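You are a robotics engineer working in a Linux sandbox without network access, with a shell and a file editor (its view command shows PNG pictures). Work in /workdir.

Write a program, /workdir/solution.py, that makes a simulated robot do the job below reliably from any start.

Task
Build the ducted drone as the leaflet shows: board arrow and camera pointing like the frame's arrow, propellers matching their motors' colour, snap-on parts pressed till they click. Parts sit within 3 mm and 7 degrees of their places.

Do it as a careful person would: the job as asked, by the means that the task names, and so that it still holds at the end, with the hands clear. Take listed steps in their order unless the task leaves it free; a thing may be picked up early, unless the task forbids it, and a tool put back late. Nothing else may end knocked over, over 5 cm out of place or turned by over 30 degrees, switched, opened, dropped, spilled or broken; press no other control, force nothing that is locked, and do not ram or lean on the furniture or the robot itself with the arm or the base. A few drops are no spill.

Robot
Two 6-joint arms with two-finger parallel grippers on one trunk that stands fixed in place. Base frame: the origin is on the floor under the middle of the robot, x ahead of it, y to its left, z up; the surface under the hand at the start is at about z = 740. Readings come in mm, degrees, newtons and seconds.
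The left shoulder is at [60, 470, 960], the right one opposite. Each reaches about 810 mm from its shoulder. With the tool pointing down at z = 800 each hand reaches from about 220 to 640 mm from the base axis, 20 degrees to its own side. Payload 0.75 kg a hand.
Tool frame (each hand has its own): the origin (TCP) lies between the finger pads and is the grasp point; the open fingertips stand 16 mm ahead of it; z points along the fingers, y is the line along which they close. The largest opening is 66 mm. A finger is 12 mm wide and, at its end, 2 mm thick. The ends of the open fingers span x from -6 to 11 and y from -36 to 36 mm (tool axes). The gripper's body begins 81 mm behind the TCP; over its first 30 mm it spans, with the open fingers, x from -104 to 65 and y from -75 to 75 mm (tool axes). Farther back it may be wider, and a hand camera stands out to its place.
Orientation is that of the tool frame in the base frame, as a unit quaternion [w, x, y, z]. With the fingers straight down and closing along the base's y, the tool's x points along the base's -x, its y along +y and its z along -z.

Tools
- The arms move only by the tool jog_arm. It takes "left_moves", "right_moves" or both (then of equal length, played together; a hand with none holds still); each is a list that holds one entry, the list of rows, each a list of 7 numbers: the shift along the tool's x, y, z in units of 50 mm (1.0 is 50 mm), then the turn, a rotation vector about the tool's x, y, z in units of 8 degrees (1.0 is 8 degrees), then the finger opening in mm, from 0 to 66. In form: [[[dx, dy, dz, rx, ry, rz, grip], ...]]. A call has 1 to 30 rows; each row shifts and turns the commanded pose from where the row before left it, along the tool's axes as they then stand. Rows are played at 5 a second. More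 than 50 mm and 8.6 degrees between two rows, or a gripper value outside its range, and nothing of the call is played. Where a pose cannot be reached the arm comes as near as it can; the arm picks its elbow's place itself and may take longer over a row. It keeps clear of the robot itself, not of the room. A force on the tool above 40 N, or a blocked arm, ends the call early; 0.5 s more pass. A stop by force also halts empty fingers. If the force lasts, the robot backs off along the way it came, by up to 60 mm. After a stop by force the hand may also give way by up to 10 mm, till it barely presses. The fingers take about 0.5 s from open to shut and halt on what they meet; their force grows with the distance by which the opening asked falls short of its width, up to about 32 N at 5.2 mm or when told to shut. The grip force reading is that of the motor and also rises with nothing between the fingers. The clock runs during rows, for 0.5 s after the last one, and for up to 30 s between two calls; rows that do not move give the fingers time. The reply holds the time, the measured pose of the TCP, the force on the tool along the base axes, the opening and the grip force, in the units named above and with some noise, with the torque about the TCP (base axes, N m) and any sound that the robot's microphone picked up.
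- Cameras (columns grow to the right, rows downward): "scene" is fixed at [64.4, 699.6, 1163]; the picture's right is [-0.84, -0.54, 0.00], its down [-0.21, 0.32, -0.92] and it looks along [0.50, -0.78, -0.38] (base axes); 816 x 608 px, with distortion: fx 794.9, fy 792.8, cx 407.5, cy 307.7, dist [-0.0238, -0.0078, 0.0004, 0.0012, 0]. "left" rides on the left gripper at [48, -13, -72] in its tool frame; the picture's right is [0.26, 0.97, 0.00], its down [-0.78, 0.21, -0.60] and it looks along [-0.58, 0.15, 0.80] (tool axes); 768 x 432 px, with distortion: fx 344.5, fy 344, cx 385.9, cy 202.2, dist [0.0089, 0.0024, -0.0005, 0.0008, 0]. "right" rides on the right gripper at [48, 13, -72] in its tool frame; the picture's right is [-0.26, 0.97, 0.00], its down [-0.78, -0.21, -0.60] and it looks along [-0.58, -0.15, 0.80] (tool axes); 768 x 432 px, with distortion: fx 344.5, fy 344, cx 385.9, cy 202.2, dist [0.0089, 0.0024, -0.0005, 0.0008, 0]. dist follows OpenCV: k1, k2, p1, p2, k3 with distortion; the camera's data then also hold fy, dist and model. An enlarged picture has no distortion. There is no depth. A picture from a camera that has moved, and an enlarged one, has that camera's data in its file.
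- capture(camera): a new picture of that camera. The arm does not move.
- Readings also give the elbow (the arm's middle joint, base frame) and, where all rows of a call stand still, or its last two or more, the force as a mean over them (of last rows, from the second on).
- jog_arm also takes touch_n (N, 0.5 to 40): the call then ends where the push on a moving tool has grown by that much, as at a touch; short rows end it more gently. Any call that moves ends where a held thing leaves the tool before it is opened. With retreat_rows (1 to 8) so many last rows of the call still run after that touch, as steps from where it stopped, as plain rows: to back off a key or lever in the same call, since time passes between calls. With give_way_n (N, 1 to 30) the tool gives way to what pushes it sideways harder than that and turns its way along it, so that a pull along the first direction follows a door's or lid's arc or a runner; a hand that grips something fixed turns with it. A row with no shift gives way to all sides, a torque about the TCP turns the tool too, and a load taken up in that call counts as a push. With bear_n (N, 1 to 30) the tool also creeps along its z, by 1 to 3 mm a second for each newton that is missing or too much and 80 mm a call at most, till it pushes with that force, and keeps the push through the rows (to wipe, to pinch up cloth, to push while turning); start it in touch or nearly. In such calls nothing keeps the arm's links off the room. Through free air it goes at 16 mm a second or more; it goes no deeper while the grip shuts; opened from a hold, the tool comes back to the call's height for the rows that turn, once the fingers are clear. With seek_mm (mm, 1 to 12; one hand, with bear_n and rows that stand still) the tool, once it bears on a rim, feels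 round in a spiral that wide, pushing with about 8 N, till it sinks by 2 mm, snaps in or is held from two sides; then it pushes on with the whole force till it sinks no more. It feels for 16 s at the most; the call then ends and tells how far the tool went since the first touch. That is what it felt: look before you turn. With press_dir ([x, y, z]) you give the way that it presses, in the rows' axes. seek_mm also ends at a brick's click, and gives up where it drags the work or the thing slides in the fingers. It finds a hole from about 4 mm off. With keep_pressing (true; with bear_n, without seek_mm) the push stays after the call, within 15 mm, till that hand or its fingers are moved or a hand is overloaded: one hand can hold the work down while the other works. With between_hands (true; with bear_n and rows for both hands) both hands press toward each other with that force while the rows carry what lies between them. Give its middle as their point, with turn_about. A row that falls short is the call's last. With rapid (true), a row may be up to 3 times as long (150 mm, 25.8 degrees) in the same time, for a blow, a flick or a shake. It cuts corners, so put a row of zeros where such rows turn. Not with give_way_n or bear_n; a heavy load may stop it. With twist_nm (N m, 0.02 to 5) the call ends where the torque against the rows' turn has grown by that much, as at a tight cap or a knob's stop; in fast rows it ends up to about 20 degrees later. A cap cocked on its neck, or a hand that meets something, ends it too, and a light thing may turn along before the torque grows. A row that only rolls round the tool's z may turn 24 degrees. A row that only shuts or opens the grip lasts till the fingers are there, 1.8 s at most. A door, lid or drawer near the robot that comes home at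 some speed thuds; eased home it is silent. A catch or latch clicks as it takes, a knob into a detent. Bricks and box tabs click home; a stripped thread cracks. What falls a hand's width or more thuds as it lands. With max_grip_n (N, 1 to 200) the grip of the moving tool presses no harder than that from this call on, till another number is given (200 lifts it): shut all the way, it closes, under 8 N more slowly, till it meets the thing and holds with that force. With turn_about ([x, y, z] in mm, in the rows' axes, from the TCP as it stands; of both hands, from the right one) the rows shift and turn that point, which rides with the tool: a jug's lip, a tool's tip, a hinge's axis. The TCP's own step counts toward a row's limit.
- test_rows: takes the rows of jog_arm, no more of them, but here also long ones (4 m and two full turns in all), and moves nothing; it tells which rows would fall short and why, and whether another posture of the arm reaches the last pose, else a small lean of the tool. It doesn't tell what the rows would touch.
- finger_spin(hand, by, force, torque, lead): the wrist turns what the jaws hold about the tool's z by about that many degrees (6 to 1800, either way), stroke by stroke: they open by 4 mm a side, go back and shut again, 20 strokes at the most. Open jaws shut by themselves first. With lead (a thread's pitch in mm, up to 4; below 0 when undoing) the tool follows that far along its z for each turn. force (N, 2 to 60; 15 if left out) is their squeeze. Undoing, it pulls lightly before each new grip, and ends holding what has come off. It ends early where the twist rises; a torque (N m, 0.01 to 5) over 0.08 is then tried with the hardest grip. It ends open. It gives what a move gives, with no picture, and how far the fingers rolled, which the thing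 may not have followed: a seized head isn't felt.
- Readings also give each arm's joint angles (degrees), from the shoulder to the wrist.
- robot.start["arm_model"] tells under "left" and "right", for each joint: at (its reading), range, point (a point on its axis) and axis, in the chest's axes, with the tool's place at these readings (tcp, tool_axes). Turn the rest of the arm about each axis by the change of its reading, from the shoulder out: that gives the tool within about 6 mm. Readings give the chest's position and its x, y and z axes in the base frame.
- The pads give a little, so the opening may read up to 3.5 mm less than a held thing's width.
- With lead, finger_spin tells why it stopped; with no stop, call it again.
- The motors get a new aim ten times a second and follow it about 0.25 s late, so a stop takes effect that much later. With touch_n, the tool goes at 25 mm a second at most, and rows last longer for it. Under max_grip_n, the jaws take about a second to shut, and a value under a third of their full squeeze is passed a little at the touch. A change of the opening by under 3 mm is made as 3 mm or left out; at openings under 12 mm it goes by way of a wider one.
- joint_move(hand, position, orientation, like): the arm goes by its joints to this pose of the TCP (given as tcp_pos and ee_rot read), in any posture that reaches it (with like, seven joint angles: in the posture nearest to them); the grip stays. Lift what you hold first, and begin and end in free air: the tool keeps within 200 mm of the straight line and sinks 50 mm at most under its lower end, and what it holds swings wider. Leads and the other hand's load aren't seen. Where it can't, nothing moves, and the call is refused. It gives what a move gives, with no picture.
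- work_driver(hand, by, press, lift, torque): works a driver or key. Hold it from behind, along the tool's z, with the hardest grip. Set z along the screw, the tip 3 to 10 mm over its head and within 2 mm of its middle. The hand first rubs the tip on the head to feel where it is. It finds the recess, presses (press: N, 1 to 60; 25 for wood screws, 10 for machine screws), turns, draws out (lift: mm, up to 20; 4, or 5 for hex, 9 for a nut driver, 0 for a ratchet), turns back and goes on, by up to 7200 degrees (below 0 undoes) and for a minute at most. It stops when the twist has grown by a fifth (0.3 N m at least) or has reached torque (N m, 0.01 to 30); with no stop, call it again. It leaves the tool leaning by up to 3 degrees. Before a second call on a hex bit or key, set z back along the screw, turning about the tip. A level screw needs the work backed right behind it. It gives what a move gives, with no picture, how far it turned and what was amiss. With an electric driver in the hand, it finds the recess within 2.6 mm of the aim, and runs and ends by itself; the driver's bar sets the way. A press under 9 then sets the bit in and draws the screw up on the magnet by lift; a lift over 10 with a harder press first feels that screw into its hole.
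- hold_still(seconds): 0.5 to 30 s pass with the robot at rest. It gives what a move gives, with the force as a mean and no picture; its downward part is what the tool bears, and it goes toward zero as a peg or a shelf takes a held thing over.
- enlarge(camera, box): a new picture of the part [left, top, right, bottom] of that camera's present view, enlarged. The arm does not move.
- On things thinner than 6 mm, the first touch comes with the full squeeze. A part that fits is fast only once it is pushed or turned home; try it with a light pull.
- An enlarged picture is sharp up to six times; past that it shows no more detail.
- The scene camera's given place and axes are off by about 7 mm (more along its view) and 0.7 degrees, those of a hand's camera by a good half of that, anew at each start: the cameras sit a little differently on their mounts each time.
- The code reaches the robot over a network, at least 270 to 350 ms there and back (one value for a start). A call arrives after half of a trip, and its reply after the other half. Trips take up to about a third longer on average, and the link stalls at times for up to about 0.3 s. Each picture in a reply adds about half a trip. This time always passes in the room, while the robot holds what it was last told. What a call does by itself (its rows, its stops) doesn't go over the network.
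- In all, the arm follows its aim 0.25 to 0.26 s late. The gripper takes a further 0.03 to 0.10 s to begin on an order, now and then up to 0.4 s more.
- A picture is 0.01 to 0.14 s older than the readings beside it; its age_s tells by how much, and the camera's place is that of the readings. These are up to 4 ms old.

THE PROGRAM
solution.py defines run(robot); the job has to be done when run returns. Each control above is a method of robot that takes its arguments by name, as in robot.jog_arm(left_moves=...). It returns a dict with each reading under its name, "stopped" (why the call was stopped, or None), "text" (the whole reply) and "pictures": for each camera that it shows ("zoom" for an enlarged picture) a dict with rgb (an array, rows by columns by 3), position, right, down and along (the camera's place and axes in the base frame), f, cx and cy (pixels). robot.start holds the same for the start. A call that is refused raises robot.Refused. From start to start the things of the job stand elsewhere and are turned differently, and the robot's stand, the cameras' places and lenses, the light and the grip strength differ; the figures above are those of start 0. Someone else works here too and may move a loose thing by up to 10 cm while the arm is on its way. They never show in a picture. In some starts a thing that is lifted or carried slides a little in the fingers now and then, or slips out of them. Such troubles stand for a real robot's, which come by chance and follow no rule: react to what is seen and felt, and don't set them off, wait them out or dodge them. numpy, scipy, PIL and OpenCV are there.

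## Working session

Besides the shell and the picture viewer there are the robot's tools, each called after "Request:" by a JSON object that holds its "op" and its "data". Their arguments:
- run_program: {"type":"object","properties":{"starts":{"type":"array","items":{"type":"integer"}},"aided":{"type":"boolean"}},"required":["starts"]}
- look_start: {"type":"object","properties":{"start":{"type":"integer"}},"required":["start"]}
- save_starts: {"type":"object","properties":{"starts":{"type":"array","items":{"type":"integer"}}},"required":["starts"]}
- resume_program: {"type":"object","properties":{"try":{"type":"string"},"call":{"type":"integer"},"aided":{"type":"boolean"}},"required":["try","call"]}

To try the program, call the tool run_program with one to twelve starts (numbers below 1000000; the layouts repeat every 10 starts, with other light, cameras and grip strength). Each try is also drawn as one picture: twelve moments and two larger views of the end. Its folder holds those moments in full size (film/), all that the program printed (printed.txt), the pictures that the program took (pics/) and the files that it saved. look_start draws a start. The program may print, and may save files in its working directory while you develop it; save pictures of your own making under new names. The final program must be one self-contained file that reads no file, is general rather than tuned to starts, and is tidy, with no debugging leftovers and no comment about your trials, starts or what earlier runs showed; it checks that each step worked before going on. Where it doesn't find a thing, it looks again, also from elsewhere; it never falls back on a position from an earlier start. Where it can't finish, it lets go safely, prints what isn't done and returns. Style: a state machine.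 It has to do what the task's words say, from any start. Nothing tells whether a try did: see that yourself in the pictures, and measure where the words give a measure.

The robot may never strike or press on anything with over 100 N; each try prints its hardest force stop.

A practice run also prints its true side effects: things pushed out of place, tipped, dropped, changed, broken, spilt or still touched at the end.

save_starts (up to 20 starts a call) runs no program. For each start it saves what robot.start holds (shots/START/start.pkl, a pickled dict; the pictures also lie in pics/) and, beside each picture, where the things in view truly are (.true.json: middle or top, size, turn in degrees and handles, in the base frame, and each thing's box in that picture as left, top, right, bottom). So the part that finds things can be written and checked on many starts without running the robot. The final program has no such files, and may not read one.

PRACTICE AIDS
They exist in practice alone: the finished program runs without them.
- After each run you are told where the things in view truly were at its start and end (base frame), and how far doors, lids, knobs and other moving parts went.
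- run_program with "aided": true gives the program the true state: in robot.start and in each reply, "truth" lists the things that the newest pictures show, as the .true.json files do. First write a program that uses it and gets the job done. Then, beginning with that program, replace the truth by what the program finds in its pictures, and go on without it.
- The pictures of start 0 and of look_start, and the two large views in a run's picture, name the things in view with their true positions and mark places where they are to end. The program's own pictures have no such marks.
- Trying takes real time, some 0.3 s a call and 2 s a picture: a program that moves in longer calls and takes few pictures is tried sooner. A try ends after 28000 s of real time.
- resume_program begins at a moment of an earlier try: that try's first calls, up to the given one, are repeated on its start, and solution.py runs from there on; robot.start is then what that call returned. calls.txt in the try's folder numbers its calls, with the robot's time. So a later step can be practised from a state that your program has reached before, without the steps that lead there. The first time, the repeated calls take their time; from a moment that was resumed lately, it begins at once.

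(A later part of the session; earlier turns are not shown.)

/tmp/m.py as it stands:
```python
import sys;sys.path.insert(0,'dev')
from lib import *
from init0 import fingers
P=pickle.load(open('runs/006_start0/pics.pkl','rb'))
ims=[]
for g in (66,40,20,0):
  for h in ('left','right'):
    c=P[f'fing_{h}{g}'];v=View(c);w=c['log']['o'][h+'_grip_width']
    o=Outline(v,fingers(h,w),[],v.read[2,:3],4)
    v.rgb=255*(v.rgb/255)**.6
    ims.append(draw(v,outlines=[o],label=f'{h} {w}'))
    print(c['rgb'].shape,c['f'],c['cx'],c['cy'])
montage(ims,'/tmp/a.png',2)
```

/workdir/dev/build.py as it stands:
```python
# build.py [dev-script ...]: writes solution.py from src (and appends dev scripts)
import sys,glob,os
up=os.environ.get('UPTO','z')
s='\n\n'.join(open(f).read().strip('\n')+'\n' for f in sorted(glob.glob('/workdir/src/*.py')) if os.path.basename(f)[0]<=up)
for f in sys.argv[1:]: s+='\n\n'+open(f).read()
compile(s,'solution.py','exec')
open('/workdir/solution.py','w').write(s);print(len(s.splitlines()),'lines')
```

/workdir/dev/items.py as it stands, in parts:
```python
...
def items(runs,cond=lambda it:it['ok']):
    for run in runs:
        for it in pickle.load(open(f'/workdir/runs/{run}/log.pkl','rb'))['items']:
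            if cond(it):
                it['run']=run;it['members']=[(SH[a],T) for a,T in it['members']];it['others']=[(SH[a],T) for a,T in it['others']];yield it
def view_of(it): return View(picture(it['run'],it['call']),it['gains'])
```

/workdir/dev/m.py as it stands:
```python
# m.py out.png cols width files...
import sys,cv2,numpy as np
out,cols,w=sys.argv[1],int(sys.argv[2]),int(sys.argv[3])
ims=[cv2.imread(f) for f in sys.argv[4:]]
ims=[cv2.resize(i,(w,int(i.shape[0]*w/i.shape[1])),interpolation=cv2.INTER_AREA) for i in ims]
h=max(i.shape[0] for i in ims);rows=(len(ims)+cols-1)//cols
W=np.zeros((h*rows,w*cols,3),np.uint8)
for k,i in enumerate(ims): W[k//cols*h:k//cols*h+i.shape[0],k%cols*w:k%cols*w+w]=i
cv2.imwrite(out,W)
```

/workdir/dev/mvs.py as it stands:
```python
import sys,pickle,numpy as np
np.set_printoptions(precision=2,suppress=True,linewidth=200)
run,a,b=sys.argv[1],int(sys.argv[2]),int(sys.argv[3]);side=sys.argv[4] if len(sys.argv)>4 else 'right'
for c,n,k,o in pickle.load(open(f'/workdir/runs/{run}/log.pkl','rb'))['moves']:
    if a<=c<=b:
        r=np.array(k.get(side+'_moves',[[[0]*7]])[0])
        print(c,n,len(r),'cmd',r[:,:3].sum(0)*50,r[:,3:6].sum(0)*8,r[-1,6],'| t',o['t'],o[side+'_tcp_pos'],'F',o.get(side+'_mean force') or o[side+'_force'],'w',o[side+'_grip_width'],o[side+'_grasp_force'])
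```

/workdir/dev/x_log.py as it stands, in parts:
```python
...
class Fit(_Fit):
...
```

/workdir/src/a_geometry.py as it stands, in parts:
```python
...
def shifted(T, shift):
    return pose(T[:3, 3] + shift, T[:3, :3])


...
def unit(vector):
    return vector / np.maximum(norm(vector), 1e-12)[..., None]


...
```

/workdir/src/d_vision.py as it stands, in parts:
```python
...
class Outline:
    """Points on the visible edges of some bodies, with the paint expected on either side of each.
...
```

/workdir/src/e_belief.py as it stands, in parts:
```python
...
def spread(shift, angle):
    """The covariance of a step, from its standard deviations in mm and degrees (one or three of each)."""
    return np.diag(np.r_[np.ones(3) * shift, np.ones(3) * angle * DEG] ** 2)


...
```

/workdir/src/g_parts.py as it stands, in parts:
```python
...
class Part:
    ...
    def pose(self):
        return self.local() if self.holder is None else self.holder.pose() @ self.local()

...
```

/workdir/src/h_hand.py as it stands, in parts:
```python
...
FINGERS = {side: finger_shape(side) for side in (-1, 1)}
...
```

```bash
cd /workdir; grep -n "PUT_AWAY" runs/020_start29/log.txt | head -2; n=$(grep -n "PUT_AWAY" runs/020_start29/log.txt | head -1 | cut -d: -f1); sed -n "$((n-16)),$((n+3))p" runs/020_start29/log.txt | cut -c1-260; cat dev/ed.py; cat dev/brief.py
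```

```text
376:PUT_AWAY c823 t=1483.6 cpu=389 
382:PUT_AWAY c827 t=1483.6 cpu=390 
   bear c784 moved [ 0.08  0.21 -1.1 ] F [-6.96  0.42 20.48] 25.9 ['snap']
CHECK c788 t=1477.3 cpu=388 
  [160 c789 r frame table ok 0.65] n=2824 span=0.0 step [0.07 1.19 0.26] [ 0.06 -0.06 -0.48] sd [0.09 0.06 0.11] m=1
  [161 c790 r duct on ok 0.70] n=1458 span=0.0 step [-0.46 -1.03  0.54] [-0.5   0.62  0.41] sd [0.05 0.04 0.1 ] m=1
   seated duct True [-0.18  0.    0.06 -0.26  0.53 90.9 ]
CHOOSE c790 t=1477.3 cpu=389 
APPROACH c790 t=1477.3 cpu=389 left green propeller at [467.06 202.31] roll 79 lean 0 cost 0.0 q [-34.  43.  84.   0.  53.  79.] -> (array([320.,   0.]), 0)
  [162 c795 l green propeller table ok 0.78/0.78/0.78] n=184 span=18.956941311940078 step [ 0.23 -4.05 -1.77] [-0.08 -0.05  0.12] sd [0.07 0.19 0.47] m=3
GRASP c795 t=1483.6 cpu=389 
   glide to 26.0 c796: 35.3(-0.1,-0.5) 33.4(-0.3,-0.3) 31.1(-0.5,-0.1) 28.8(-0.7,-0.2) 26.3(0.6,0.3) ang [-0.28 -0.05 -0.37]
  [163 c801 l green propeller table ok 0.74] n=270 span=0.0 step [ 0.07 -0.04 -0.98] [-0.03 -0.06 -0.01] sd [0.04 0.14 0.3 ] m=3
   glide to 12.0 c801: 26.4(1.0,0.6) 24.7(0.5,0.1) 22.5(-0.1,-0.4) 20.7(-0.4,-0.2) 18.7(-0.3,0.1) 17.3(-0.2,-0.1) 15.3(-0.1,0.4) 13.6(0.3,0.1) 11.0(-0.2,0.1) ang [-0.34 -0.04 -0.45]
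   glide to 0.0 c809: 11.0(-0.2,0.1) 8.9(-0.1,0.1) 7.0(-0.2,0.1) 4.8(-0.4,0.4) 2.7(-0.2,-0.2) 1.4(-0.1,-0.1) 1.3(-0.4,-0.1) 1.1(-0.5,-0.2) 1.2(-1.4,-0.4) ang [-0.05  0.33 -0.51]
CARRY c818 t=1483.6 cpu=389 
  [164 c822 l green propeller hand FAIL 0.01] n=212 span=0.0 step [-1.04 -0.7   0.68] [-2.14  2.19 -0.72] sd [0.19 0.27 0.72] m=2 held [0. 0. 0. 0. 0. 0.]
  [165 c823 l green propeller hand ok 0.74/0.74/0.74] n=197 span=8 step [ 2.03 -1.87  4.87] [-1.62 11.14 -0.8 ] sd [0.06 0.13 0.3 ] m=25 held [ 0.44  2.43 -5.07  5.84  0.43  1.22]
PUT_AWAY c823 t=1483.6 cpu=389 
  !c825 None ['left hand out of reach, approached as far as the arm can: row 7 (row 7: joint 2 at its end (1 is at the shoulder); short by 8.0 mm and 1.0 degrees)']
Setback: the arm was stopped: out of reach
RECOVER c825 t=1483.6 cpu=389 
def sub(f,a,b,n=1):
    f='/workdir/src/'+f if '/' not in f else f
    s=open(f).read();assert s.count(a)>=1,(f,a);assert n==0 or s.count(a)==n,(s.count(a),a);open(f,'w').write(s.replace(a,b))
def between(f,a,b,new):
    f='/workdir/src/'+f if '/' not in f else f
    s=open(f).read();i=s.index(a);j=s.index(b,i+1) if b else len(s);open(f,'w').write(s[:i]+new+s[j:])
import sys,re
for run in sys.argv[1:]:
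    print('==',run)
    for l in open(f'/workdir/runs/{run}/log.txt'):
        l=l.rstrip()
        if l.startswith('APPROACH'): print(re.sub(r' t=\S+ cpu=\S+| cost \S+ q \[.*?\]','',l))
        elif re.search('votes|seated|rouble|Error|pop|thud|ot done',l): print(l[:150])
        elif l.startswith('  !') and 'snap' not in l: print(l[:130])
        elif l.startswith(('ALIGN','RECOVER')): print(l.split(' t=')[0])
        elif 'FAIL' in l and 'span=10' not in l: print(l[:70])
        elif 'ok' in l and ('span=16' in l or 'span=8' in l): print(re.sub(r' sd \[.*?\]','',l)[:170])
```

```bash
cd /workdir; python3 dev/m.py /tmp/a.png 2 768 runs/020_start29/v162.jpg runs/020_start29/v163.jpg runs/020_start29/v164.jpg runs/020_start29/v165.jpg; python3 dev/mvs.py 020_start29 812 823 left | cut -c1-200; sed -n 377,392p runs/020_start29/log.txt | cut -c1-220
```

```text
812 jog_arm 2 cmd [ 0.29 -0.48  2.  ] [0. 0. 0.] 24.9 | t 1513.6 [466.7, 199.2, 758.5] F [1.2, -1.7, 5.8] w 24.5 0.0
813 jog_arm 2 cmd [ 0.45 -0.54  2.01] [0. 0. 0.] 24.9 | t 1514.9 [466.6, 200.1, 756.4] F [0.0, -1.5, 4.1] w 24.5 0.0
814 jog_arm 2 cmd [ 0.14 -0.49  2.  ] [0. 0. 0.] 24.9 | t 1516.1 [466.3, 200.4, 755.1] F [0.8, -0.8, 7.6] w 24.3 0.0
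815 jog_arm 2 cmd [ 0.11 -0.34  1.66] [0. 0. 0.] 24.9 | t 1517.4 [466.5, 200.3, 755.0] F [4.4, -3.9, 9.3] w 23.9 0.0
816 jog_arm 2 cmd [ 0.09 -0.45  1.55] [0. 0. 0.] 24.9 | t 1518.7 [466.6, 200.3, 754.9] F [4.5, -2.6, 11.8] w 23.6 0.0
817 jog_arm 2 cmd [ 0.05 -0.52  1.44] [0. 0. 0.] 24.9 | t 1519.9 [467.4, 200.0, 754.9] F [2.0, -2.4, 13.0] w 25.0 1.3
818 jog_arm 4 cmd [0. 0. 0.] [0. 0. 0.] 0.0 | t 1521.7 [466.5, 200.1, 755.0] F [1.07, -1.74, 13.33] w 11.6 27.2
819 jog_arm 3 cmd [ -4.31   9.5  -29.14] [-2.14 -0.41 -0.24] 0.0 | t 1523.3 [467.4, 199.5, 763.5] F [7.6, -4.4, -8.0] w 11.3 27.7
820 jog_arm 17 cmd [-247.42    1.08  -15.73] [ 0.9  -1.08 27.63] 0.0 | t 1527.5 [324.3, -3.7, 785.1] F [-7.88, 14.36, 2.18] w 11.3 27.2
821 jog_arm 9 cmd [ 1.64 -0.02  1.11] [-0.01 -0.1  -0.24] 0.0 | t 1530.2 [327.5, -3.3, 784.2] F [2.86, -4.23, 2.58] w 11.3 27.0
  !c825 None ['left hand out of reach, approached as far as the arm can: row 7 (row 7: joint 2 at its end (1 is at the shoulder); short by 8.0 mm and 1.0 degrees)']
Setback: the arm was stopped: out of reach
RECOVER c825 t=1483.6 cpu=389 
  [166 c826 l green propeller hand ok 0.75] n=215 span=0.0 step [-0.03 -0.14 -0.27] [-0.17 -0.03  0.01] sd [0.04 0.1  0.22] m=0 held [ 0.38  2.47 -4.9   5.69  0.34  1.22]
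CARRY c827 t=1483.6 cpu=390 
PUT_AWAY c827 t=1483.6 cpu=390 
  !c829 None ['left hand out of reach, approached as far as the arm can: row 6 (row 6: joint 2 at its end (1 is at the shoulder); short by 15.0 mm and 1.0 degrees)']
Setback: the arm was stopped: out of reach
RECOVER c829 t=1483.6 cpu=390 
  [167 c830 l green propeller hand ok 0.74] n=219 span=0.0 step [-0.   -0.08 -0.13] [-0.14 -0.06 -0.02] sd [0.04 0.09 0.19] m=0 held [ 0.36  2.5  -4.83  5.56  0.29  1.23]
CARRY c831 t=1483.6 cpu=390 
PUT_AWAY c831 t=1483.6 cpu=390 
  !c833 None ['left hand out of reach, approached as far as the arm can: row 5 (row 5: joint 2 at its end (1 is at the shoulder); short by 15.0 mm and 1.0 degrees)']
Setback: the arm was stopped: out of reach
RECOVER c833 t=1483.6 cpu=390 
  [168 c834 l green propeller hand ok 0.74] n=219 span=0.0 step [-0.   -0.05 -0.08] [-0.1  -0.05 -0.03] sd [0.04 0.1  0.18] m=0 held [ 0.35  2.51 -4.78  5.46  0.26  1.25]
```

View /tmp/a.png

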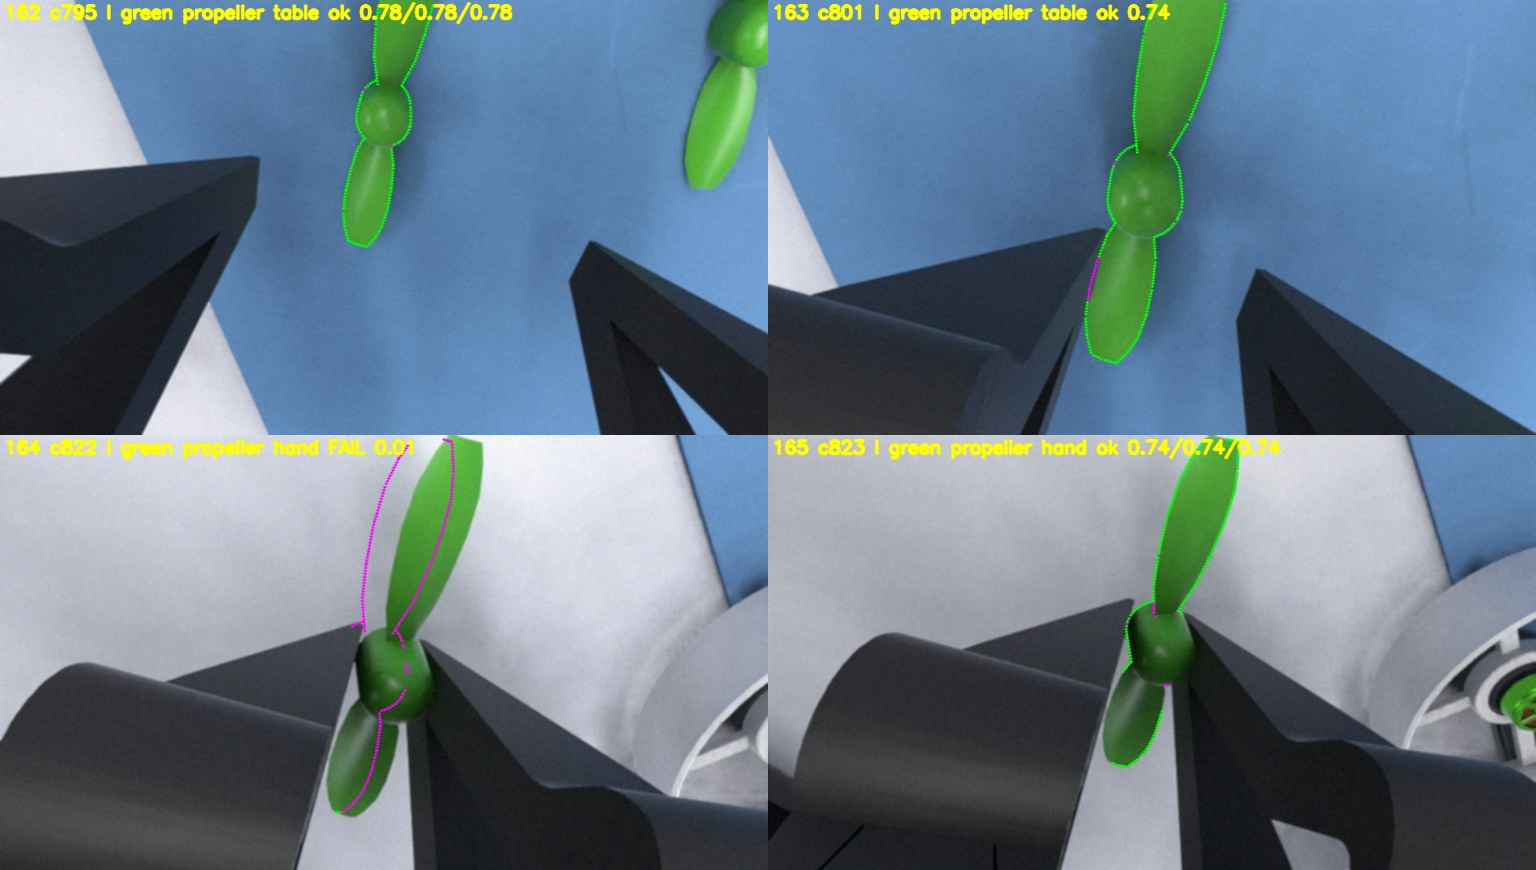

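```bash
cd /workdir; cat dev/items.py; cat src/d_vision.py | sed -n 95,264p; cat src/e_belief.py
```

```text
import sys;sys.path.insert(0,'dev')
from lib import *
SH={k.name:k.shape for k in KINDS}
for s in(-1,1): SH['finger',s]=FINGERS[s];SH['knuckle',s]=KNUCKLES[s]
def picture(run,call):
    calls=[int(l.split()[0]) for l in open(f'/workdir/runs/{run}/calls.txt') if 'enlarge' in l]
    fs=sorted(glob.glob(f'/workdir/runs/{run}/pics/*_zoom.png'),key=lambda f:int(os.path.basename(f).split('_')[0]))
    p=fs[calls.index(call)-len(calls)][:-4]
    d=json.load(open(p+'.json'));d['rgb']=np.array(Image.open(p+'.png').convert('RGB'));return d
def items(runs,cond=lambda it:it['ok']):
    for run in runs:
        for it in pickle.load(open(f'/workdir/runs/{run}/log.pkl','rb'))['items']:
            if cond(it):
                it['run']=run;it['members']=[(SH[a],T) for a,T in it['members']];it['others']=[(SH[a],T) for a,T in it['others']];yield it
def view_of(it): return View(picture(it['run'],it['call']),it['gains'])
    keep = (pixels[p, 1] >= low[t, 1]) & (pixels[p, 1] <= high[t, 1])
    t, p = t[keep], p[keep]
    a = flat[t] - pixels[p, None]
    b = np.roll(a, -1, 1)
    area = np.roll(a[..., 0] * b[..., 1] - a[..., 1] * b[..., 0], -1, 1)
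    keep = ((area <= 0).all(1) | (area >= 0).all(1)) & (np.abs(area.sum(1)) > 1e-9)
    t, p, area = t[keep], p[keep], area[keep]
    z = area.sum(1) / (area / corners[t, :, 2]).sum(1)
    depth, owner = np.full(len(pixels), 1e6), np.full(len(pixels), -1)
    paint, normal = np.full(len(pixels), GROUND), np.zeros((len(pixels), 3))
    far_first = np.argsort(-z)
    t, p = t[far_first], p[far_first]
    depth[p], owner[p], paint[p], normal[p] = z[far_first], owners[t], paints[t], normals[t]
    return depth, owner, paint, normal


class Outline:
    """Points on the visible edges of some bodies, with the paint expected on either side of each.

    Their clarity is low where edges crowd, within one paint, and beside a slanting face that mirrors its surroundings.
    """

    def __init__(self, view, bodies, others, up, spacing):
        found = [self.candidates(view, shape, T, spacing) for shape, T in bodies]
        points, across, self.edge, self.share = (np.concatenate(part) for part in zip(*found))
        self.body = np.concatenate([np.full(len(f[0]), i) for i, f in enumerate(found)])
        pixels = view.project(points)
        probes = np.concatenate([pixels, pixels - SIDE * across, pixels + SIDE * across])
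        depth, owner, paint, normal = (np.reshape(a, (3, len(points)) + a.shape[1:])
                                       for a in cast(view, bodies + others, probes))
        hidden = (depth[0] < points[:, 2] - 0.8) | ((owner[1:] >= len(bodies)) & (depth[1:] < points[:, 2])).any(0)
        rise = np.where(owner[1:] < 0, 1.0, np.maximum(normal[1:] @ up, 0))
        shade = TINTS[paint[1:], 4] + TINTS[paint[1:], 5] * rise
        distinct = (paint[1] != paint[2]) | ((np.abs(rise[0] - rise[1]) > 0.55) & (shade[0] != shade[1]))
        keep = ~hidden & distinct
        self.points, self.across, self.pixels = points[keep], across[keep], pixels[keep]
        self.paint, self.rise, self.step = paint[1:, keep], rise[:, keep], (shade[1] - shade[0])[keep]
        facing = np.where(owner[1:] < 0, 1.0, -(normal[1:] * unit(points)).sum(-1)).min(0)
        crowd = cKDTree(self.pixels).query_ball_point(self.pixels, 0.8 * spacing, return_length=True)
        self.clarity = (np.clip(facing / 0.35, 0.3, 1) * np.where(paint[1] == paint[2], 0.5, 1))[keep] / crowd
        self.edge, self.share, self.body = self.edge[keep], self.share[keep], self.body[keep]

    @staticmethod
    def candidates(view, shape, T, spacing):
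        ends = carry(T, shape.points)[shape.edges]
        front = np.einsum("ekj,ej->ek", shape.edge_normals @ T[:3, :3].T, ends.mean(1)) < 0
        wanted = (front[:, 0] != front[:, 1]) | (shape.sharp & front.any(1))
        index = np.flatnonzero(wanted & (ends[..., 2].min(1) > 5))
        flat = view.project(ends[index])
        along = flat[:, 1] - flat[:, 0]
        length = np.minimum(norm(along), 1500) + 1e-6
        total = np.cumsum(length)
        marks = np.arange(spacing / 2, length.sum(), spacing)
        which = np.minimum(np.searchsorted(total, marks), len(total) - 1)
        share = 1 - (total[which] - marks) / length[which]
        edge = index[which]
        points = ends[edge, 0] + share[:, None] * (ends[edge, 1] - ends[edge, 0])
        across = unit(along[which])[:, ::-1] * [1, -1]
        keep = view.contains(view.project(points), 4)
        return points[keep], across[keep], edge[keep], share[keep]

    def suits(self, left, right):
        """From 0 to 1: how well the tints on the two sides of each point agree with the paints."""
        doubt = np.where(self.paint[0] == self.paint[1], 0.2, np.hypot(*TINTS[self.paint, 6]))
        misfit = ((right[..., 2] - left[..., 2] - self.step[:, None]) / doubt[:, None]) ** 2
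        for seen, paint, rise in zip((left, right), self.paint[..., None], self.rise[..., None]):
            for k in (0, 1):
                bounce = BOUNCE[k] * (1 - rise)
                misfit += ((seen[..., k] - TINTS[paint, k] - bounce) / (TINTS[paint, k + 2] + np.abs(bounce) / 2)) ** 2
        return 1 / (1 + (misfit / 9) ** 2)

    def search(self, view, reach):
        """Across each point: the offsets of the picture's edges, and how well each suits the paints."""
        side = int(2 * SIDE)
        offsets = np.arange(-2 * reach - side, 2 * reach + side + 1) / 2
        rgb = sample(view.rgb, self.pixels[:, None] + offsets[:, None] * self.across[:, None])
        slope = norm(rgb[:, 2:] - rgb[:, :-2])
        before, here, after = (slope[:, side - 1 + k:slope.shape[1] - side + 1 + k] for k in (-1, 0, 1))
        peak = (here > before) & (here >= after)
        place = offsets[side:-side] + 0.25 * np.where(peak, (before - after) / np.minimum(before + after - 2 * here, -1e-6), 0)
        colour = tint(rgb)
        contrast = here / (rgb[:, side:-side].mean(-1) + 30)
        merit = peak * contrast ** 2 / (contrast ** 2 + 0.08 ** 2) * self.suits(colour[:, :-2 * side], colour[:, 2 * side:])
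        best = np.argsort(-merit, 1)[:, :4]
        return np.take_along_axis(place, best, 1), np.take_along_axis(merit, best, 1)

    def agreement(self, hits):
        """The share of the points that were found, and that of the edges of the weakest direction."""
        angles = np.arange(6) * np.pi / 6
        weights = self.clarity[:, None] * (self.across @ [np.cos(angles), np.sin(angles)]) ** 2
        shares = hits @ weights / (weights.sum(0) + 0.5)
        return float(np.sqrt(shares.mean() * shares.min()))

    def jacobian(self, view, points):
        """How far each point moves across its edge for a step of the point itself."""
        z = points[:, 2:]
        return view.f / z * np.c_[self.across, -(self.across * points[:, :2] / z).sum(1)]


def matches(places, merits, moved, width):
    """Soft choice among each point's edges: the weight of the point and its remaining offset."""
    offset = places - moved[:, None]
    weight = merits / (1 + (offset / width) ** 2) ** 2
    weight /= weight.sum(1, keepdims=True) + 0.1
    return weight.sum(1), (weight * offset).sum(1) / (weight.sum(1) + 1e-9)


class Fit:
    """The pose of a rigid group of shapes in a camera's frame that best explains a picture.

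    members are (shape, pose in the group), others are (shape, pose in the camera's frame) and only hide.
    The guess counts as a measurement with the given covariance.
    """

    def __init__(self, view, members, guess, covariance, others, up, reaches=(20, 8, 4), start=None):
        self.pose = guess if start is None else start
        self.covariance, self.quality, self.count = covariance, 0.0, 0
        belief = np.linalg.inv(covariance)
        for reach in reaches:
            outline = Outline(view, [(shape, self.pose @ T) for shape, T in members], others, up,
                              3.0 if reach < 6 else 4.5)
            self.count = len(outline.points)
            if self.count < 12:
                self.quality = 0.0
                return
            places, merits = outline.search(view, reach)
            local = carry(inverse(self.pose), outline.points)
            for width in np.geomspace(reach / 1.5, max(reach / 6, 0.8), 8):
                points = carry(self.pose, local)
                moved = ((view.project(points) - outline.pixels) * outline.across).sum(1)
                weight, offset = matches(places, merits, moved, width)
                J = outline.jacobian(view, points)
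                J = np.c_[J, np.cross(points - self.pose[:3, 3], J)]
                weight = weight / (1.5 * width) ** 2 * min(1, TRUSTED / self.count)
                information = J.T @ (J * weight[:, None]) + belief
                pull = J.T @ (weight * offset) + belief @ gap(guess, self.pose)
                self.pose = nudged(self.pose, np.linalg.solve(information, pull))
            self.covariance = np.linalg.inv(information)
            self.hits = (merits * (np.abs(places - moved[:, None]) < 1.5)).max(1)
            self.outline, self.quality = outline, outline.agreement(self.hits)


def scan(view, members, guesses, others, up, span, density=1.4, known=()):
    """Slide each guess across the picture by up to span mm. Gives (score, number, pose), the best first.

    The picture is reduced to density pixels per mm. Edges that the known bodies account for count little.
    """
    depth = max(guesses[0][2, 3], 40)
    view = view.reduced(min(1.0, density * depth / view.f))
    colour, fresh = tint(view.rgb), np.ones(view.rgb.shape[:2], np.float32)
    for x, y in Outline(view, known, others, up, 1.5).pixels.round().astype(int) if known else ():
        fresh[y - 1:y + 2, x - 1:x + 2] = 0.25
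    steps = np.arange(-int(span * view.f / depth / 2) - 1, int(span * view.f / depth / 2) + 2) * 2.0
    shifts = np.stack(np.meshgrid(steps, steps), -1).reshape(-1, 2)
    shifts = shifts[norm(shifts) <= steps[-1] + 1]
    results = []
    for number, guess in enumerate(guesses):
        outline = Outline(view, [(shape, guess @ T) for shape, T in members], others, up, 5.0)
        if len(outline.points) < 8:
            continue
        pixels = outline.pixels[:, None] + shifts
        left, right = (sample(colour, pixels + side * SIDE * outline.across[:, None]) for side in (-0.8, 0.8))
        contrast = ((right - left) ** 2).sum(-1)
        merit = contrast / (contrast + 0.12 ** 2) * outline.suits(left, right) * sample(fresh, pixels)
        score = outline.clarity @ merit / (outline.clarity.sum() + 3)
        best = np.argmax(score * (1 - 0.15 * (norm(shifts) / steps[-1]) ** 2))
        middle = view.project(guess[:3, 3])
        swing = aligning(unit(view.ray(middle)), unit(view.ray(middle + shifts[best])))
        results.append((score[best], number, pose(swing @ guess[:3, 3], guess[:3, :3])))
    return sorted(results, key=lambda result: -result[0])
# ---------------------------------------------------------------- what is known, and how well

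def spread(shift, angle):
    """The covariance of a step, from its standard deviations in mm and degrees (one or three of each)."""
    return np.diag(np.r_[np.ones(3) * shift, np.ones(3) * angle * DEG] ** 2)


class Belief:
    """A Kalman filter over named blocks of six numbers."""

    def __init__(self):
        self.slots, self.used = {}, {}
        self.mean, self.covariance = np.zeros(0), np.zeros((0, 0))

    def __getitem__(self, key):
        self.used[key] = self.slots[key]
        return self.mean[self.slots[key]]

    def reset(self, key, covariance):
        if key not in self.slots:
            self.slots[key] = np.arange(6) + len(self.mean)
            self.mean, self.covariance = np.pad(self.mean, (0, 6)), np.pad(self.covariance, (0, 6))
        self.loosen(key, covariance, keep=0.0)

    def loosen(self, key, covariance, keep=1.0):
        slot = self.slots[key]
        self.mean[slot] *= keep
        self.covariance[slot] *= keep
        self.covariance[:, slot] *= keep
        self.covariance[np.ix_(slot, slot)] += covariance

    def predict(self, function):
        """The pose that a function of the blocks gives, its derivative and its covariance."""
        self.used = {}
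        value, slope = function(), np.zeros((6, len(self.mean)))
        for i in np.concatenate(list(self.used.values())):
            self.mean[i] += 1e-4
            slope[:, i] = gap(function(), value) / 1e-4
            self.mean[i] -= 1e-4
        return value, slope, slope @ self.covariance @ slope.T

    def absorb(self, slope, step, before, after):
        """Take in that a predicted pose was found this step away, and its covariance before and after."""
        gain = self.covariance @ slope.T @ np.linalg.inv(before)
        self.mean += gain @ step
        self.covariance -= gain @ (before - after) @ gain.T
        self.covariance = (self.covariance + self.covariance.T) / 2

    def pin_height(self, function, height, doubt):
        """Take in that a predicted pose is at a height, give or take some mm."""
        T, slope, before = self.predict(function)
        gain = self.covariance @ slope[2] / (before[2, 2] + doubt ** 2)
        self.mean += gain * (height - T[2, 3])
        self.covariance -= np.outer(gain, slope[2] @ self.covariance)
```

```bash
cd /workdir; python3 dev/build.py dev/x_log.py; cat > /tmp/t1.py <<'E'
exec(open('/workdir/dev/items.py').read())
np.set_printoptions(precision=2,suppress=True,linewidth=200)
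for it in items(['020_start29'],lambda it:it['n'] in (162,163,165)):
    v=view_of(it);print(it['n'],'guess',it['guess'][:3,3],'prior sd',np.sqrt(np.diag(it['cov']))[:3],'fit',it['pose'][:3,3])
    ray=unit(it['pose'][:3,3])
    for d in (-8,-4,0,4):
        g=shifted(it['pose'],ray*d)
        f=Fit(v,it['members'],g,spread(8,1),it['others'],it['up'],(12,7,4,4))
        print('  start',d,'->',(f.pose[:3,3]-it['pose'][:3,3])@ray,f.quality,np.sqrt(ray@f.covariance[:3,:3]@ray))
E
python3 /tmp/t1.py; grep -n "APPROACH.*left" -A9 runs/020_start29/log.txt | grep -E "APPROACH|\[[0-9]+ c|glide to 0" | cut -c1-230 | head -30
```

```text
2328 lines
162 guess [ -7.34 -55.32 132.38] prior sd [9.58 7.65 5.76] fit [ -6.53 -53.19 136.18]
  start -8 -> 1.020603128205576 0.7791525211968275 0.6306656872279163
  start -4 -> 1.0662553577686962 0.7809693050336856 0.6304250247093264
  start 0 -> 1.1905308993938524 0.7765694477221129 0.6162396597276079
  start 4 -> 0.8148174311825861 0.7755742238447909 0.604274670372963
163 guess [ -1.86 -38.74 122.06] prior sd [0.2  0.34 0.84] fit [ -1.78 -39.3  122.86]
  start -8 -> 0.1675059191267734 0.7429547131427133 0.38851296942868985
  start -4 -> 0.22250628902207356 0.7421312754716493 0.3892822092138745
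  start 0 -> 0.13726500137051706 0.7424121411954265 0.38698634503843593
  start 4 -> 0.17704463382967675 0.7426817054424891 0.38587166706534987
165 guess [  0.66 -19.69 103.74] prior sd [1.18 4.13 4.22] fit [  3.44 -16.54 100.04]
  start -8 -> 0.046266195076482455 0.7451311331680864 0.28419872349922276
  start -4 -> 0.06034398228216609 0.7456784195532676 0.28634721549781217
  start 0 -> 0.06049684675470298 0.7448456362427601 0.28467716220991657
  start 4 -> 0.058673195378810175 0.745004528093908 0.28414739980383474
208:APPROACH c454 t=642.3 cpu=38 left duct at [470.26  82.64] roll 25 lean 0 cost 0.0 q [-44.  59.  52.   0.  69.  25.] -> (array([320.,   0.]), 0)
209-  [95 c458 l duct table ok 0.72/0.54/0.54] n=1411 span=18.761919904278788 step [ 1.17 -1.89  0.4 ] [0.   0.   0.06] sd [0.07 0.07 0.15] m=0
212-  [96 c464 l duct table ok 0.71] n=1492 span=0.0 step [ 0.24 -0.25  0.39] [0.12 0.07 0.01] sd [0.05 0.05 0.11] m=6
214-   glide to 0.0 c471: 11.9(0.3,0.0) 10.0(0.4,0.3) 7.9(-0.5,-0.1) 6.0(-1.1,0.0) 5.0(-1.6,0.2) 4.9(-1.7,0.2) 4.9(-1.8,0.0) 4.9(-1.9,-0.0) ang [0.17 0.39 0.32]
219:APPROACH c480 t=646.8 cpu=38 left duct at [473.25  80.95] roll -65 lean 0 cost 0.0 q [-43.  59.  52.   0.  69. -65.] -> (array([320.,   0.]), 0)
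220-  [97 c483 l duct table ok 0.75/0.76/0.54] n=1371 span=17.164514449789635 step [-0.21  6.01  0.52] [-0.07 -0.05  7.79] sd [0.08 0.07 0.16] m=2
223-  [98 c489 l duct table ok 0.73] n=1393 span=0.0 step [ 0.18 -0.3  -0.03] [0.01 0.   0.05] sd [0.05 0.04 0.1 ] m=3
225-   glide to 0.0 c496: 11.7(-0.0,-0.2) 10.7(-0.1,-0.1) 7.8(-0.2,-0.1) 6.0(-0.0,-0.1) 5.8(-1.7,0.1) 5.2(-1.4,0.1) 5.2(-1.5,0.2) ang [ 0.36  0.35 -0.05]
230:APPROACH c504 t=646.8 cpu=39 left duct at [474.22  87.84] roll 118 lean 0 cost 0.0 q [-43.  57.  55.   0.  67. 118.] -> (array([320.,   0.]), 0)
231-  [99 c507 l duct table ok 0.81/0.81/0.56] n=1315 span=17.129944700023927 step [-3.17 -5.34 -0.04] [-0.01 -0.19 -1.93] sd [0.05 0.06 0.12] m=1
234-  [100 c514 l duct table ok 0.75] n=1392 span=0.0 step [0.21 0.07 0.09] [ 0.05 -0.03 -0.07] sd [0.04 0.04 0.08] m=1
236-   glide to 0.0 c521: 11.4(-0.2,-0.3) 9.3(-0.8,-0.2) 7.6(-0.4,-0.1) 5.8(-0.2,0.3) 5.0(-0.2,0.4) 5.0(-0.6,0.5) 5.0(-0.6,0.4) ang [ 0.26  0.12 -0.09]
241:APPROACH c529 t=646.8 cpu=40 left duct at [470.31  81.97] roll 3 lean 0 cost 2.0 q [-39.  58.  51.   0.  70.   3.] -> (array([320.,   0.]), 0)
242-  [101 c532 l duct table ok 0.70/0.69/0.52] n=1207 span=17.422516432629905 step [3.38 2.65 0.22] [-0.05  0.01  1.54] sd [0.05 0.08 0.14] m=0
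245-  [102 c540 l duct table ok 0.74] n=1234 span=0.0 step [ 0.3  -0.04 -0.2 ] [-0.    0.03 -0.  ] sd [0.03 0.06 0.1 ] m=2
247-   glide to 0.0 c546: 11.9(2.3,0.4) 9.6(0.6,0.2) 7.5(1.0,0.0) 5.8(-0.6,-0.1) 4.4(0.6,0.1) 1.6(0.7,-0.1) -0.9(1.0,0.1) ang [-0.01  0.13 -0.21]
249-  [103 c557 l duct hand FAIL 0.15] n=974 span=0.0 step [ 0.79 -0.47 -1.39] [-0.55  0.03  1.78] sd [0.07 0.17 0.29] m=3 held [0. 0. 0. 0. 0. 0.]
250-  [104 c558 l duct hand FAIL 0.19/0.19/0.22] n=858 span=8 step [ 4.64 -2.55  0.11] [-1.51 -0.15  1.  ] sd [0.07 0.13 0.18] m=20 held [0. 0. 0. 0. 0. 0.]
325:APPROACH c673 t=1300.8 cpu=384 left duct at [603.54 108.05] roll -60 lean 8 cost 2.3 q [-30.  66.  35.  -4.  72. -58.] -> (array([320.,   0.]), 0)
326-  [148 c677 l duct table ok 0.71/0.48/0.49] n=1109 span=20.939077734396115 step [-2.72  4.18  0.77] [-0.12 -0.19 -0.27] sd [0.11 0.05 0.18] m=1
329-  [149 c684 l duct table ok 0.69] n=1176 span=0.0 step [ 0.16 -0.22  0.11] [ 0.01 -0.18  0.05] sd [0.08 0.04 0.14] m=3
331-   glide to 0.0 c691: 11.4(0.4,0.0) 8.6(0.6,-0.1) 7.6(-1.6,-0.4) 7.6(-2.0,0.1) 4.5(-0.7,0.5) 1.6(0.5,0.1) -0.7(0.5,-0.4) ang [ 0.29 -0.06  0.06]
333-  [150 c702 l duct hand FAIL 0.13] n=972 span=0.0 step [ 1.35  0.11 -0.74] [ 0.56 -2.04  2.05] sd [0.15 0.12 0.29] m=2 held [0. 0. 0. 0. 0. 0.]
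334-  [151 c703 l duct hand ok 0.46/0.49/0.18] n=806 span=8 step [4.64 3.01 0.54] [-0.67 -1.79 -5.42] sd [0.1  0.09 0.16] m=23 held [-5.04  2.34  0.21  0.85 -1.73 -4.62]
366:APPROACH c790 t=1477.3 cpu=389 left green propeller at [467.06 202.31] roll 79 lean 0 cost 0.0 q [-34.  43.  84.   0.  53.  79.] -> (array([320.,   0.]), 0)
367-  [162 c795 l green propeller table ok 0.78/0.78/0.78] n=184 span=18.956941311940078 step [ 0.23 -4.05 -1.77] [-0.08 -0.05  0.12] sd [0.07 0.19 0.47] m=3
370-  [163 c801 l green propeller table ok 0.74] n=270 span=0.0 step [ 0.07 -0.04 -0.98] [-0.03 -0.06 -0.01] sd [0.04 0.14 0.3 ] m=3
372-   glide to 0.0 c809: 11.0(-0.2,0.1) 8.9(-0.1,0.1) 7.0(-0.2,0.1) 4.8(-0.4,0.4) 2.7(-0.2,-0.2) 1.4(-0.1,-0.1) 1.3(-0.4,-0.1) 1.1(-0.5,-0.2) 1.2(-1.4,-0.4) ang [-0.05  0.33 -0.51]
374-  [164 c822 l green propeller hand FAIL 0.01] n=212 span=0.0 step [-1.04 -0.7   0.68] [-2.14  2.19 -0.72] sd [0.19 0.27 0.72] m=2 held [0. 0. 0. 0. 0. 0.]
375-  [165 c823 l green propeller hand ok 0.74/0.74/0.74] n=197 span=8 step [ 2.03 -1.87  4.87] [-1.62 11.14 -0.8 ] sd [0.06 0.13 0.3 ] m=25 held [ 0.44  2.43 -5.07  5.84  0.43  1.22]
```

```bash
cd /workdir; cat dev/st.py; cat > /tmp/t2.py <<'E'
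exec(open('/workdir/dev/items.py').read())
np.set_printoptions(precision=2,suppress=True,linewidth=200)
ims=[]
for it in items(['020_start29'],lambda it:it['n'] in (96,162,163,165)):
    v=view_of(it)
    fs=[(s,T) for s,T in it['others'] if s in (FINGERS[1],FINGERS[-1])]
    o=Outline(v,fs,[],it['up'],3)
    im=np.clip(v.rgb*1.5,0,255).astype(np.uint8)[...,::-1].copy()
    for p in o.pixels: cv2.circle(im,(int(p[0]),int(p[1])),1,(0,255,255),-1)
    ims.append(im)
cv2.imwrite('/tmp/a.png',np.vstack([np.hstack(ims[:2]),np.hstack(ims[2:])]))
E
python3 /tmp/t2.py; head -12 runs/020_start29/log.txt | cut -c1-200; head -12 runs/020_start29/calls.txt | cut -c1-160
```

```text
import sys;sys.path.insert(0,'dev')
import glob,os
src=''.join(open(f).read() for f in sorted(glob.glob('/workdir/src/*.py')))
exec(compile(src,'src','exec'));exec(open('/workdir/dev/x_log.py').read())
CALIBRATE c0 t=0.0 cpu=1 
SURVEY c6 t=7.3 cpu=1 
  [1 c9 r flight board table ok 0.68/0.64/0.64] n=375 span=10 step [-0.58  0.89  0.03] [ 3.45 -0.96 -1.81] sd [0.15 0.03 0.87] m=5
  [2 c10 r duct table ok 0.64/0.64/0.46] n=1405 span=10 step [-0.67 -0.12 -0.8 ] [-0.15  0.23  5.96] sd [0.11 0.19 0.32] m=1
  [3 c11 r antenna table FAIL 0.11] n=231 span=10 step [ 3.86 -0.68  1.06] [-0.08 -0.07  0.17] sd [0.73 0.11 0.91] m=0
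  [4 c12 r antenna table FAIL 0.09] n=233 span=10 step [ 1.36 -1.69 -0.5 ] [ 0.06  0.   -4.27] sd [0.91 0.31 1.07] m=0
  [5 c13 r duct table ok 0.73/0.73/0.53] n=422 span=10 step [-1.21 -0.05 -0.11] [-0.07  0.05 -4.88] sd [0.5  0.22 0.54] m=0
  [6 c14 r battery table ok 0.75/0.32/0.17] n=601 span=10 step [ 0.89 -0.38 -1.06] [-0.21  0.28  6.84] sd [0.3  0.1  0.34] m=2
  [7 c15 r canopy table ok 0.65/0.64/0.18] n=814 span=10 step [-3.44  0.65 -0.07] [-0.11 -0.21 -1.21] sd [0.7  0.07 0.4 ] m=1
SURVEY c15 t=10.3 cpu=4 
  [8 c18 r antenna table FAIL 0.08] n=219 span=10 step [-1.48 -0.66  0.81] [ 0.05  0.   -1.96] sd [0.59 0.41 0.73] m=0
  [9 c19 r green propeller table FAIL 0.09/0.07/0.08] n=233 span=10 step [ 3.55  1.92 -0.42] [-0.03  0.01 -1.81] sd [0.77 0.62 0.98] m=0
1 1.7 s joint_move
2 3.3 s jog_arm
3 3.6 s enlarge
4 5.7 s joint_move
5 7.3 s jog_arm
6 7.7 s enlarge
7 10.3 s jog_arm
8 10.7 s enlarge
9 11.5 s enlarge
10 12.3 s enlarge
11 13.2 s enlarge
12 14.0 s enlarge
```

View /tmp/a.png

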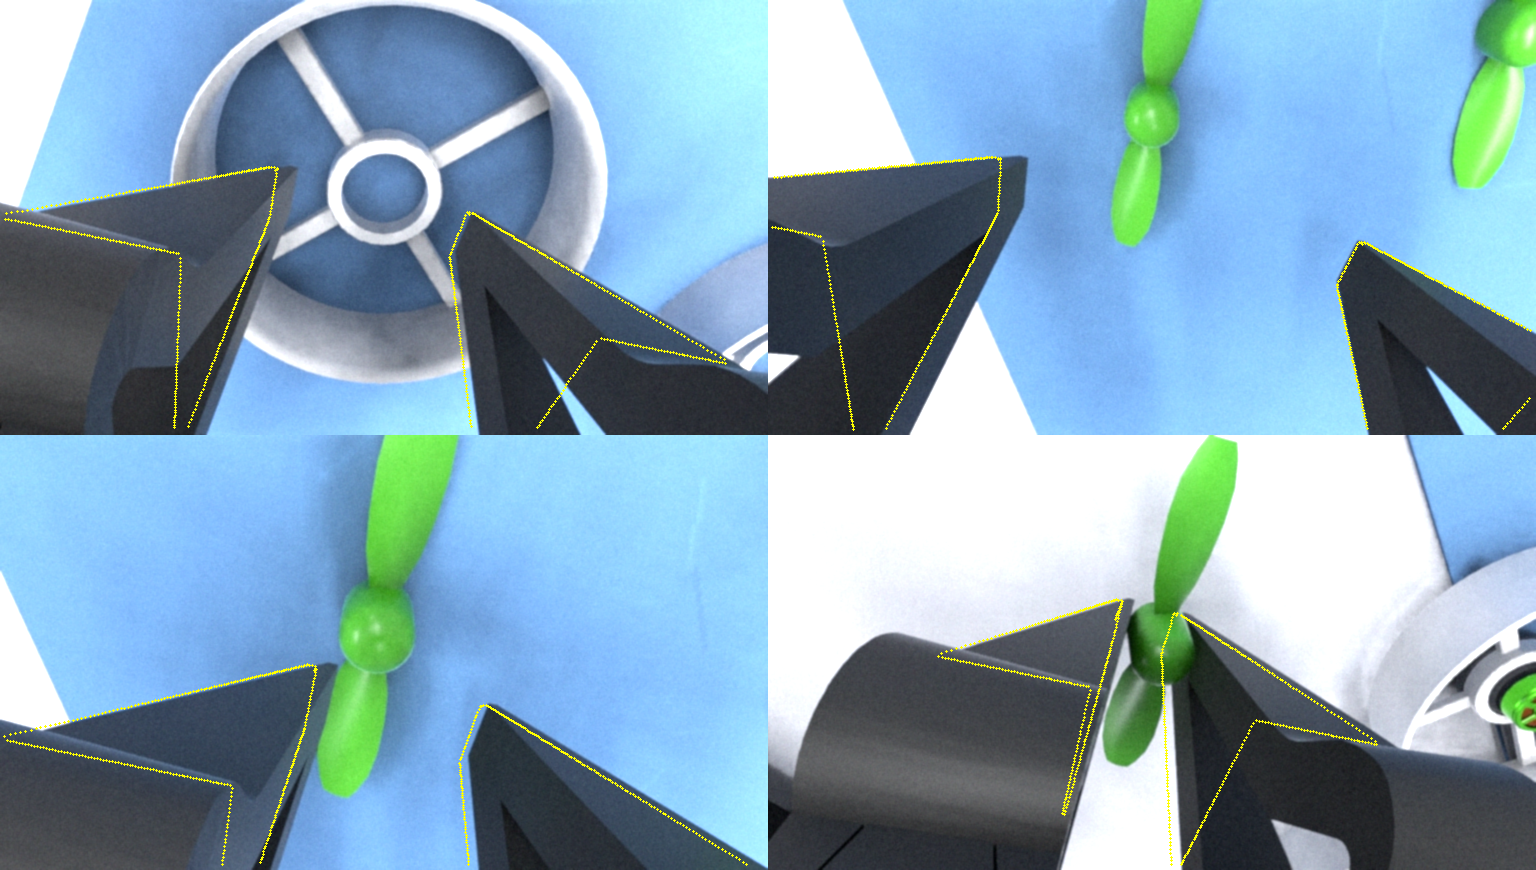

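```bash
cd /workdir; cat dev/lib.py | head -40; ls runs/020_start29/pics | head -8; cat runs/020_start29/pics/003_zoom.json 2>/dev/null | head -c 700; ls shots/0 shots/0/pics; sed -n 1,94p src/d_vision.py
```

```text
import glob,pickle,sys,os,json
def load(upto='z'):
    return ''.join(open(f).read() for f in sorted(glob.glob('/workdir/src/*.py')) if os.path.basename(f)[0]<=upto)
exec(compile(load(os.environ.get('UPTO','z')),'src','exec'))
np.set_printoptions(precision=2,suppress=True,linewidth=200)
from PIL import Image
def draw(view,fits=(),outlines=(),label='',scale=1):
    im=np.clip(view.rgb,0,255).astype(np.uint8)
    if scale!=1: im=cv2.resize(im,None,fx=scale,fy=scale,interpolation=cv2.INTER_CUBIC)
    def dots(px,hits):
        for p,h in zip(px,hits):
            q=(p+.5)*scale-.5
            cv2.circle(im,(int(round(q[0]*8)),int(round(q[1]*8))),6,(0,255,0) if h>.35 else (255,0,255),-1,cv2.LINE_AA,3)
    for f in fits:
        if hasattr(f,'outline'): dots(f.outline.pixels,f.hits)
    for o in outlines: dots(o.pixels,np.ones(len(o.pixels)))
    cv2.putText(im,label,(4,16),0,.55,(255,255,0),1,cv2.LINE_AA)
    return im
def montage(ims,path,cols=2,w=None):
    if w: ims=[cv2.resize(i,(w,int(i.shape[0]*w/i.shape[1])),interpolation=cv2.INTER_AREA) for i in ims]
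    h=max(i.shape[0] for i in ims);w=max(i.shape[1] for i in ims);rows=(len(ims)+cols-1)//cols
    W=np.zeros((h*rows,w*cols,3),np.uint8)
    for i,im in enumerate(ims): W[i//cols*h:i//cols*h+im.shape[0],i%cols*w:i%cols*w+im.shape[1]]=im
    Image.fromarray(W).save(path)
def crop(im,px,m=25,scale=1):
    lo=np.maximum(px.min(0)*scale-m,0).astype(int);hi=(px.max(0)*scale+m).astype(int)
    return im[lo[1]:hi[1],lo[0]:hi[0]]
000_left.json
000_left.png
000_right.json
000_right.png
000_scene.json
000_scene.png
003_zoom.json
003_zoom.png
{"position": [279.3, 398.5, 1008.2], "right": [-0.0019, 1.0, 0.0075], "down": [0.8136, -0.0028, 0.5815], "along": [0.5815, 0.0072, -0.8136], "f": 347.8, "cx": 386.7, "cy": 203.5, "age_s": 0.035}shots/0:
pics
start.pkl

shots/0/pics:
000_left.json
000_left.png
000_left.true.json
000_right.json
000_right.png
000_right.true.json
000_scene.json
000_scene.png
000_scene.true.json
# ---------------------------------------------------------------- fitting shapes to pictures

# For each paint where it faces up: log red/green and log blue/green after white balance, and the spreads of both.
# Then its log brightness on a wall, how much brighter it is where it faces up, and the spread of that.
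TINTS = np.array([
    [-0.20, 0.18, 0.18, 0.15, -0.25, 0.0, 0.5],
    [-0.04, 0.06, 0.10, 0.10, -1.1, 0.35, 0.32],
    [0.0, 0.01, 0.06, 0.06, -0.1, 0.3, 0.32],
    [0.60, -0.60, 0.18, 0.33, -0.55, 0.35, 0.32],
    [-0.57, -0.83, 0.20, 0.31, -0.6, 0.3, 0.32],
    [0.22, -1.0, 0.10, 0.38, -0.45, 0.4, 0.32],
    [1.02, 0.08, 0.31, 0.14, -0.5, 0.0, 0.5],
    [-0.48, 0.52, 0.33, 0.26, -0.95, 0.3, 0.32],
    [0.18, -0.55, 0.16, 0.33, -0.9, 0.7, 0.32],
    [-0.02, 0.04, 0.11, 0.11, -0.5, 0.55, 0.32],
    [0.0, 0.04, 0.08, 0.08, -0.1, 0.0, 0.32],
    [-0.10, 0.15, 0.18, 0.20, -1.4, 0.0, 0.6],
])
BOUNCE = (-0.11, 0.12)  # walls take on this much of the mat's blue, give or take half of it
GROUND = 0
TRUSTED = 150  # the points of an outline err together, so more than these add no certainty
SIDE = 2.5  # how far beside an edge its two colours are read, in pixels


def tint(rgb):
    """Log red/green, log blue/green and log brightness."""
    log = np.log(np.maximum(rgb, 0) + 10.0)
    return np.stack([log[..., 0] - log[..., 1], log[..., 2] - log[..., 1], np.log(rgb.mean(-1) + 10.0)], -1)


def sample(image, pixels):
    pixels = pixels.astype(np.float32)
    return cv2.remap(image, pixels[..., 0], pixels[..., 1], cv2.INTER_LINEAR, borderMode=cv2.BORDER_REPLICATE)


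def balance(rgb):
    """The gains that make the brighter, nearly colourless parts of a picture grey."""
    pixels = rgb[::3, ::3].reshape(-1, 3).astype(float)
    colour = tint(pixels[(pixels.max(1) < 250) & (pixels.min(1) > 70)])[:, :2]
    grey = np.zeros(2)
    for width in (0.12, 0.1, 0.08, 0.06, 0.05):
        weight = np.exp(-(norm(colour - grey) / width) ** 2)
        grey = weight @ colour / (weight.sum() + 3)
    return np.exp([-grey[0], 0, -grey[1]])


class View:
    """An undistorted picture with the pose that the robot reports for its camera."""

    def __init__(self, picture, gains=(1, 1, 1)):
        self.rgb = cv2.GaussianBlur(picture["rgb"].astype(np.float32), (0, 0), 0.6) * np.float32(gains)
        self.height, self.width = self.rgb.shape[:2]
        self.f, self.centre = picture["f"], np.array([picture["cx"], picture["cy"]])
        u, _, v = np.linalg.svd(np.c_[picture["right"], picture["down"], picture["along"]])
        self.read = pose(picture["position"], u @ v)

    def project(self, points):
        return points[..., :2] / np.maximum(points[..., 2:], 1.0) * self.f + self.centre

    def ray(self, pixels):
        flat = (np.asarray(pixels, float) - self.centre) / self.f
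        return np.concatenate([flat, np.ones_like(flat[..., :1])], -1)

    def contains(self, pixels, margin=0):
        return ((pixels > margin) & (pixels < np.array([self.width, self.height]) - 1 - margin)).all(-1)

    def reduced(self, factor):
        """A smaller and softer copy."""
        small = copy.copy(self)
        small.rgb = cv2.resize(self.rgb, None, fx=factor, fy=factor, interpolation=cv2.INTER_AREA)
        small.rgb = cv2.GaussianBlur(small.rgb, (0, 0), 0.8)
        small.height, small.width = small.rgb.shape[:2]
        small.f, small.centre = self.f * factor, (self.centre + 0.5) * factor - 0.5
        return small


def cast(view, bodies, pixels):
    """What the rays through these pixels meet first: its depth, body number, paint and normal."""
    corners, normals, paints, owners = [], [], [], []
    for number, (shape, T) in enumerate(bodies):
        tri, normal = carry(T, shape.points)[shape.triangles], shape.normals @ T[:3, :3].T
        keep = ((tri[:, 0] * normal).sum(1) < 0) & (tri[..., 2].min(1) > 1)
        corners.append(tri[keep])
        normals.append(normal[keep])
        paints.append(shape.paints[keep])
        owners.append(np.full(keep.sum(), number))
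    corners, normals, paints, owners = map(np.concatenate, (corners, normals, paints, owners))
    flat = view.project(corners)
    low, high = flat.min(1), flat.max(1)
    order = np.argsort(pixels[:, 0])
    first, last = np.searchsorted(pixels[order, 0], low[:, 0]), np.searchsorted(pixels[order, 0], high[:, 0])
    count = last - first
    t = np.repeat(np.arange(len(flat)), count)
    p = order[np.arange(count.sum()) - np.repeat(np.cumsum(count) - count - first, count)]
```

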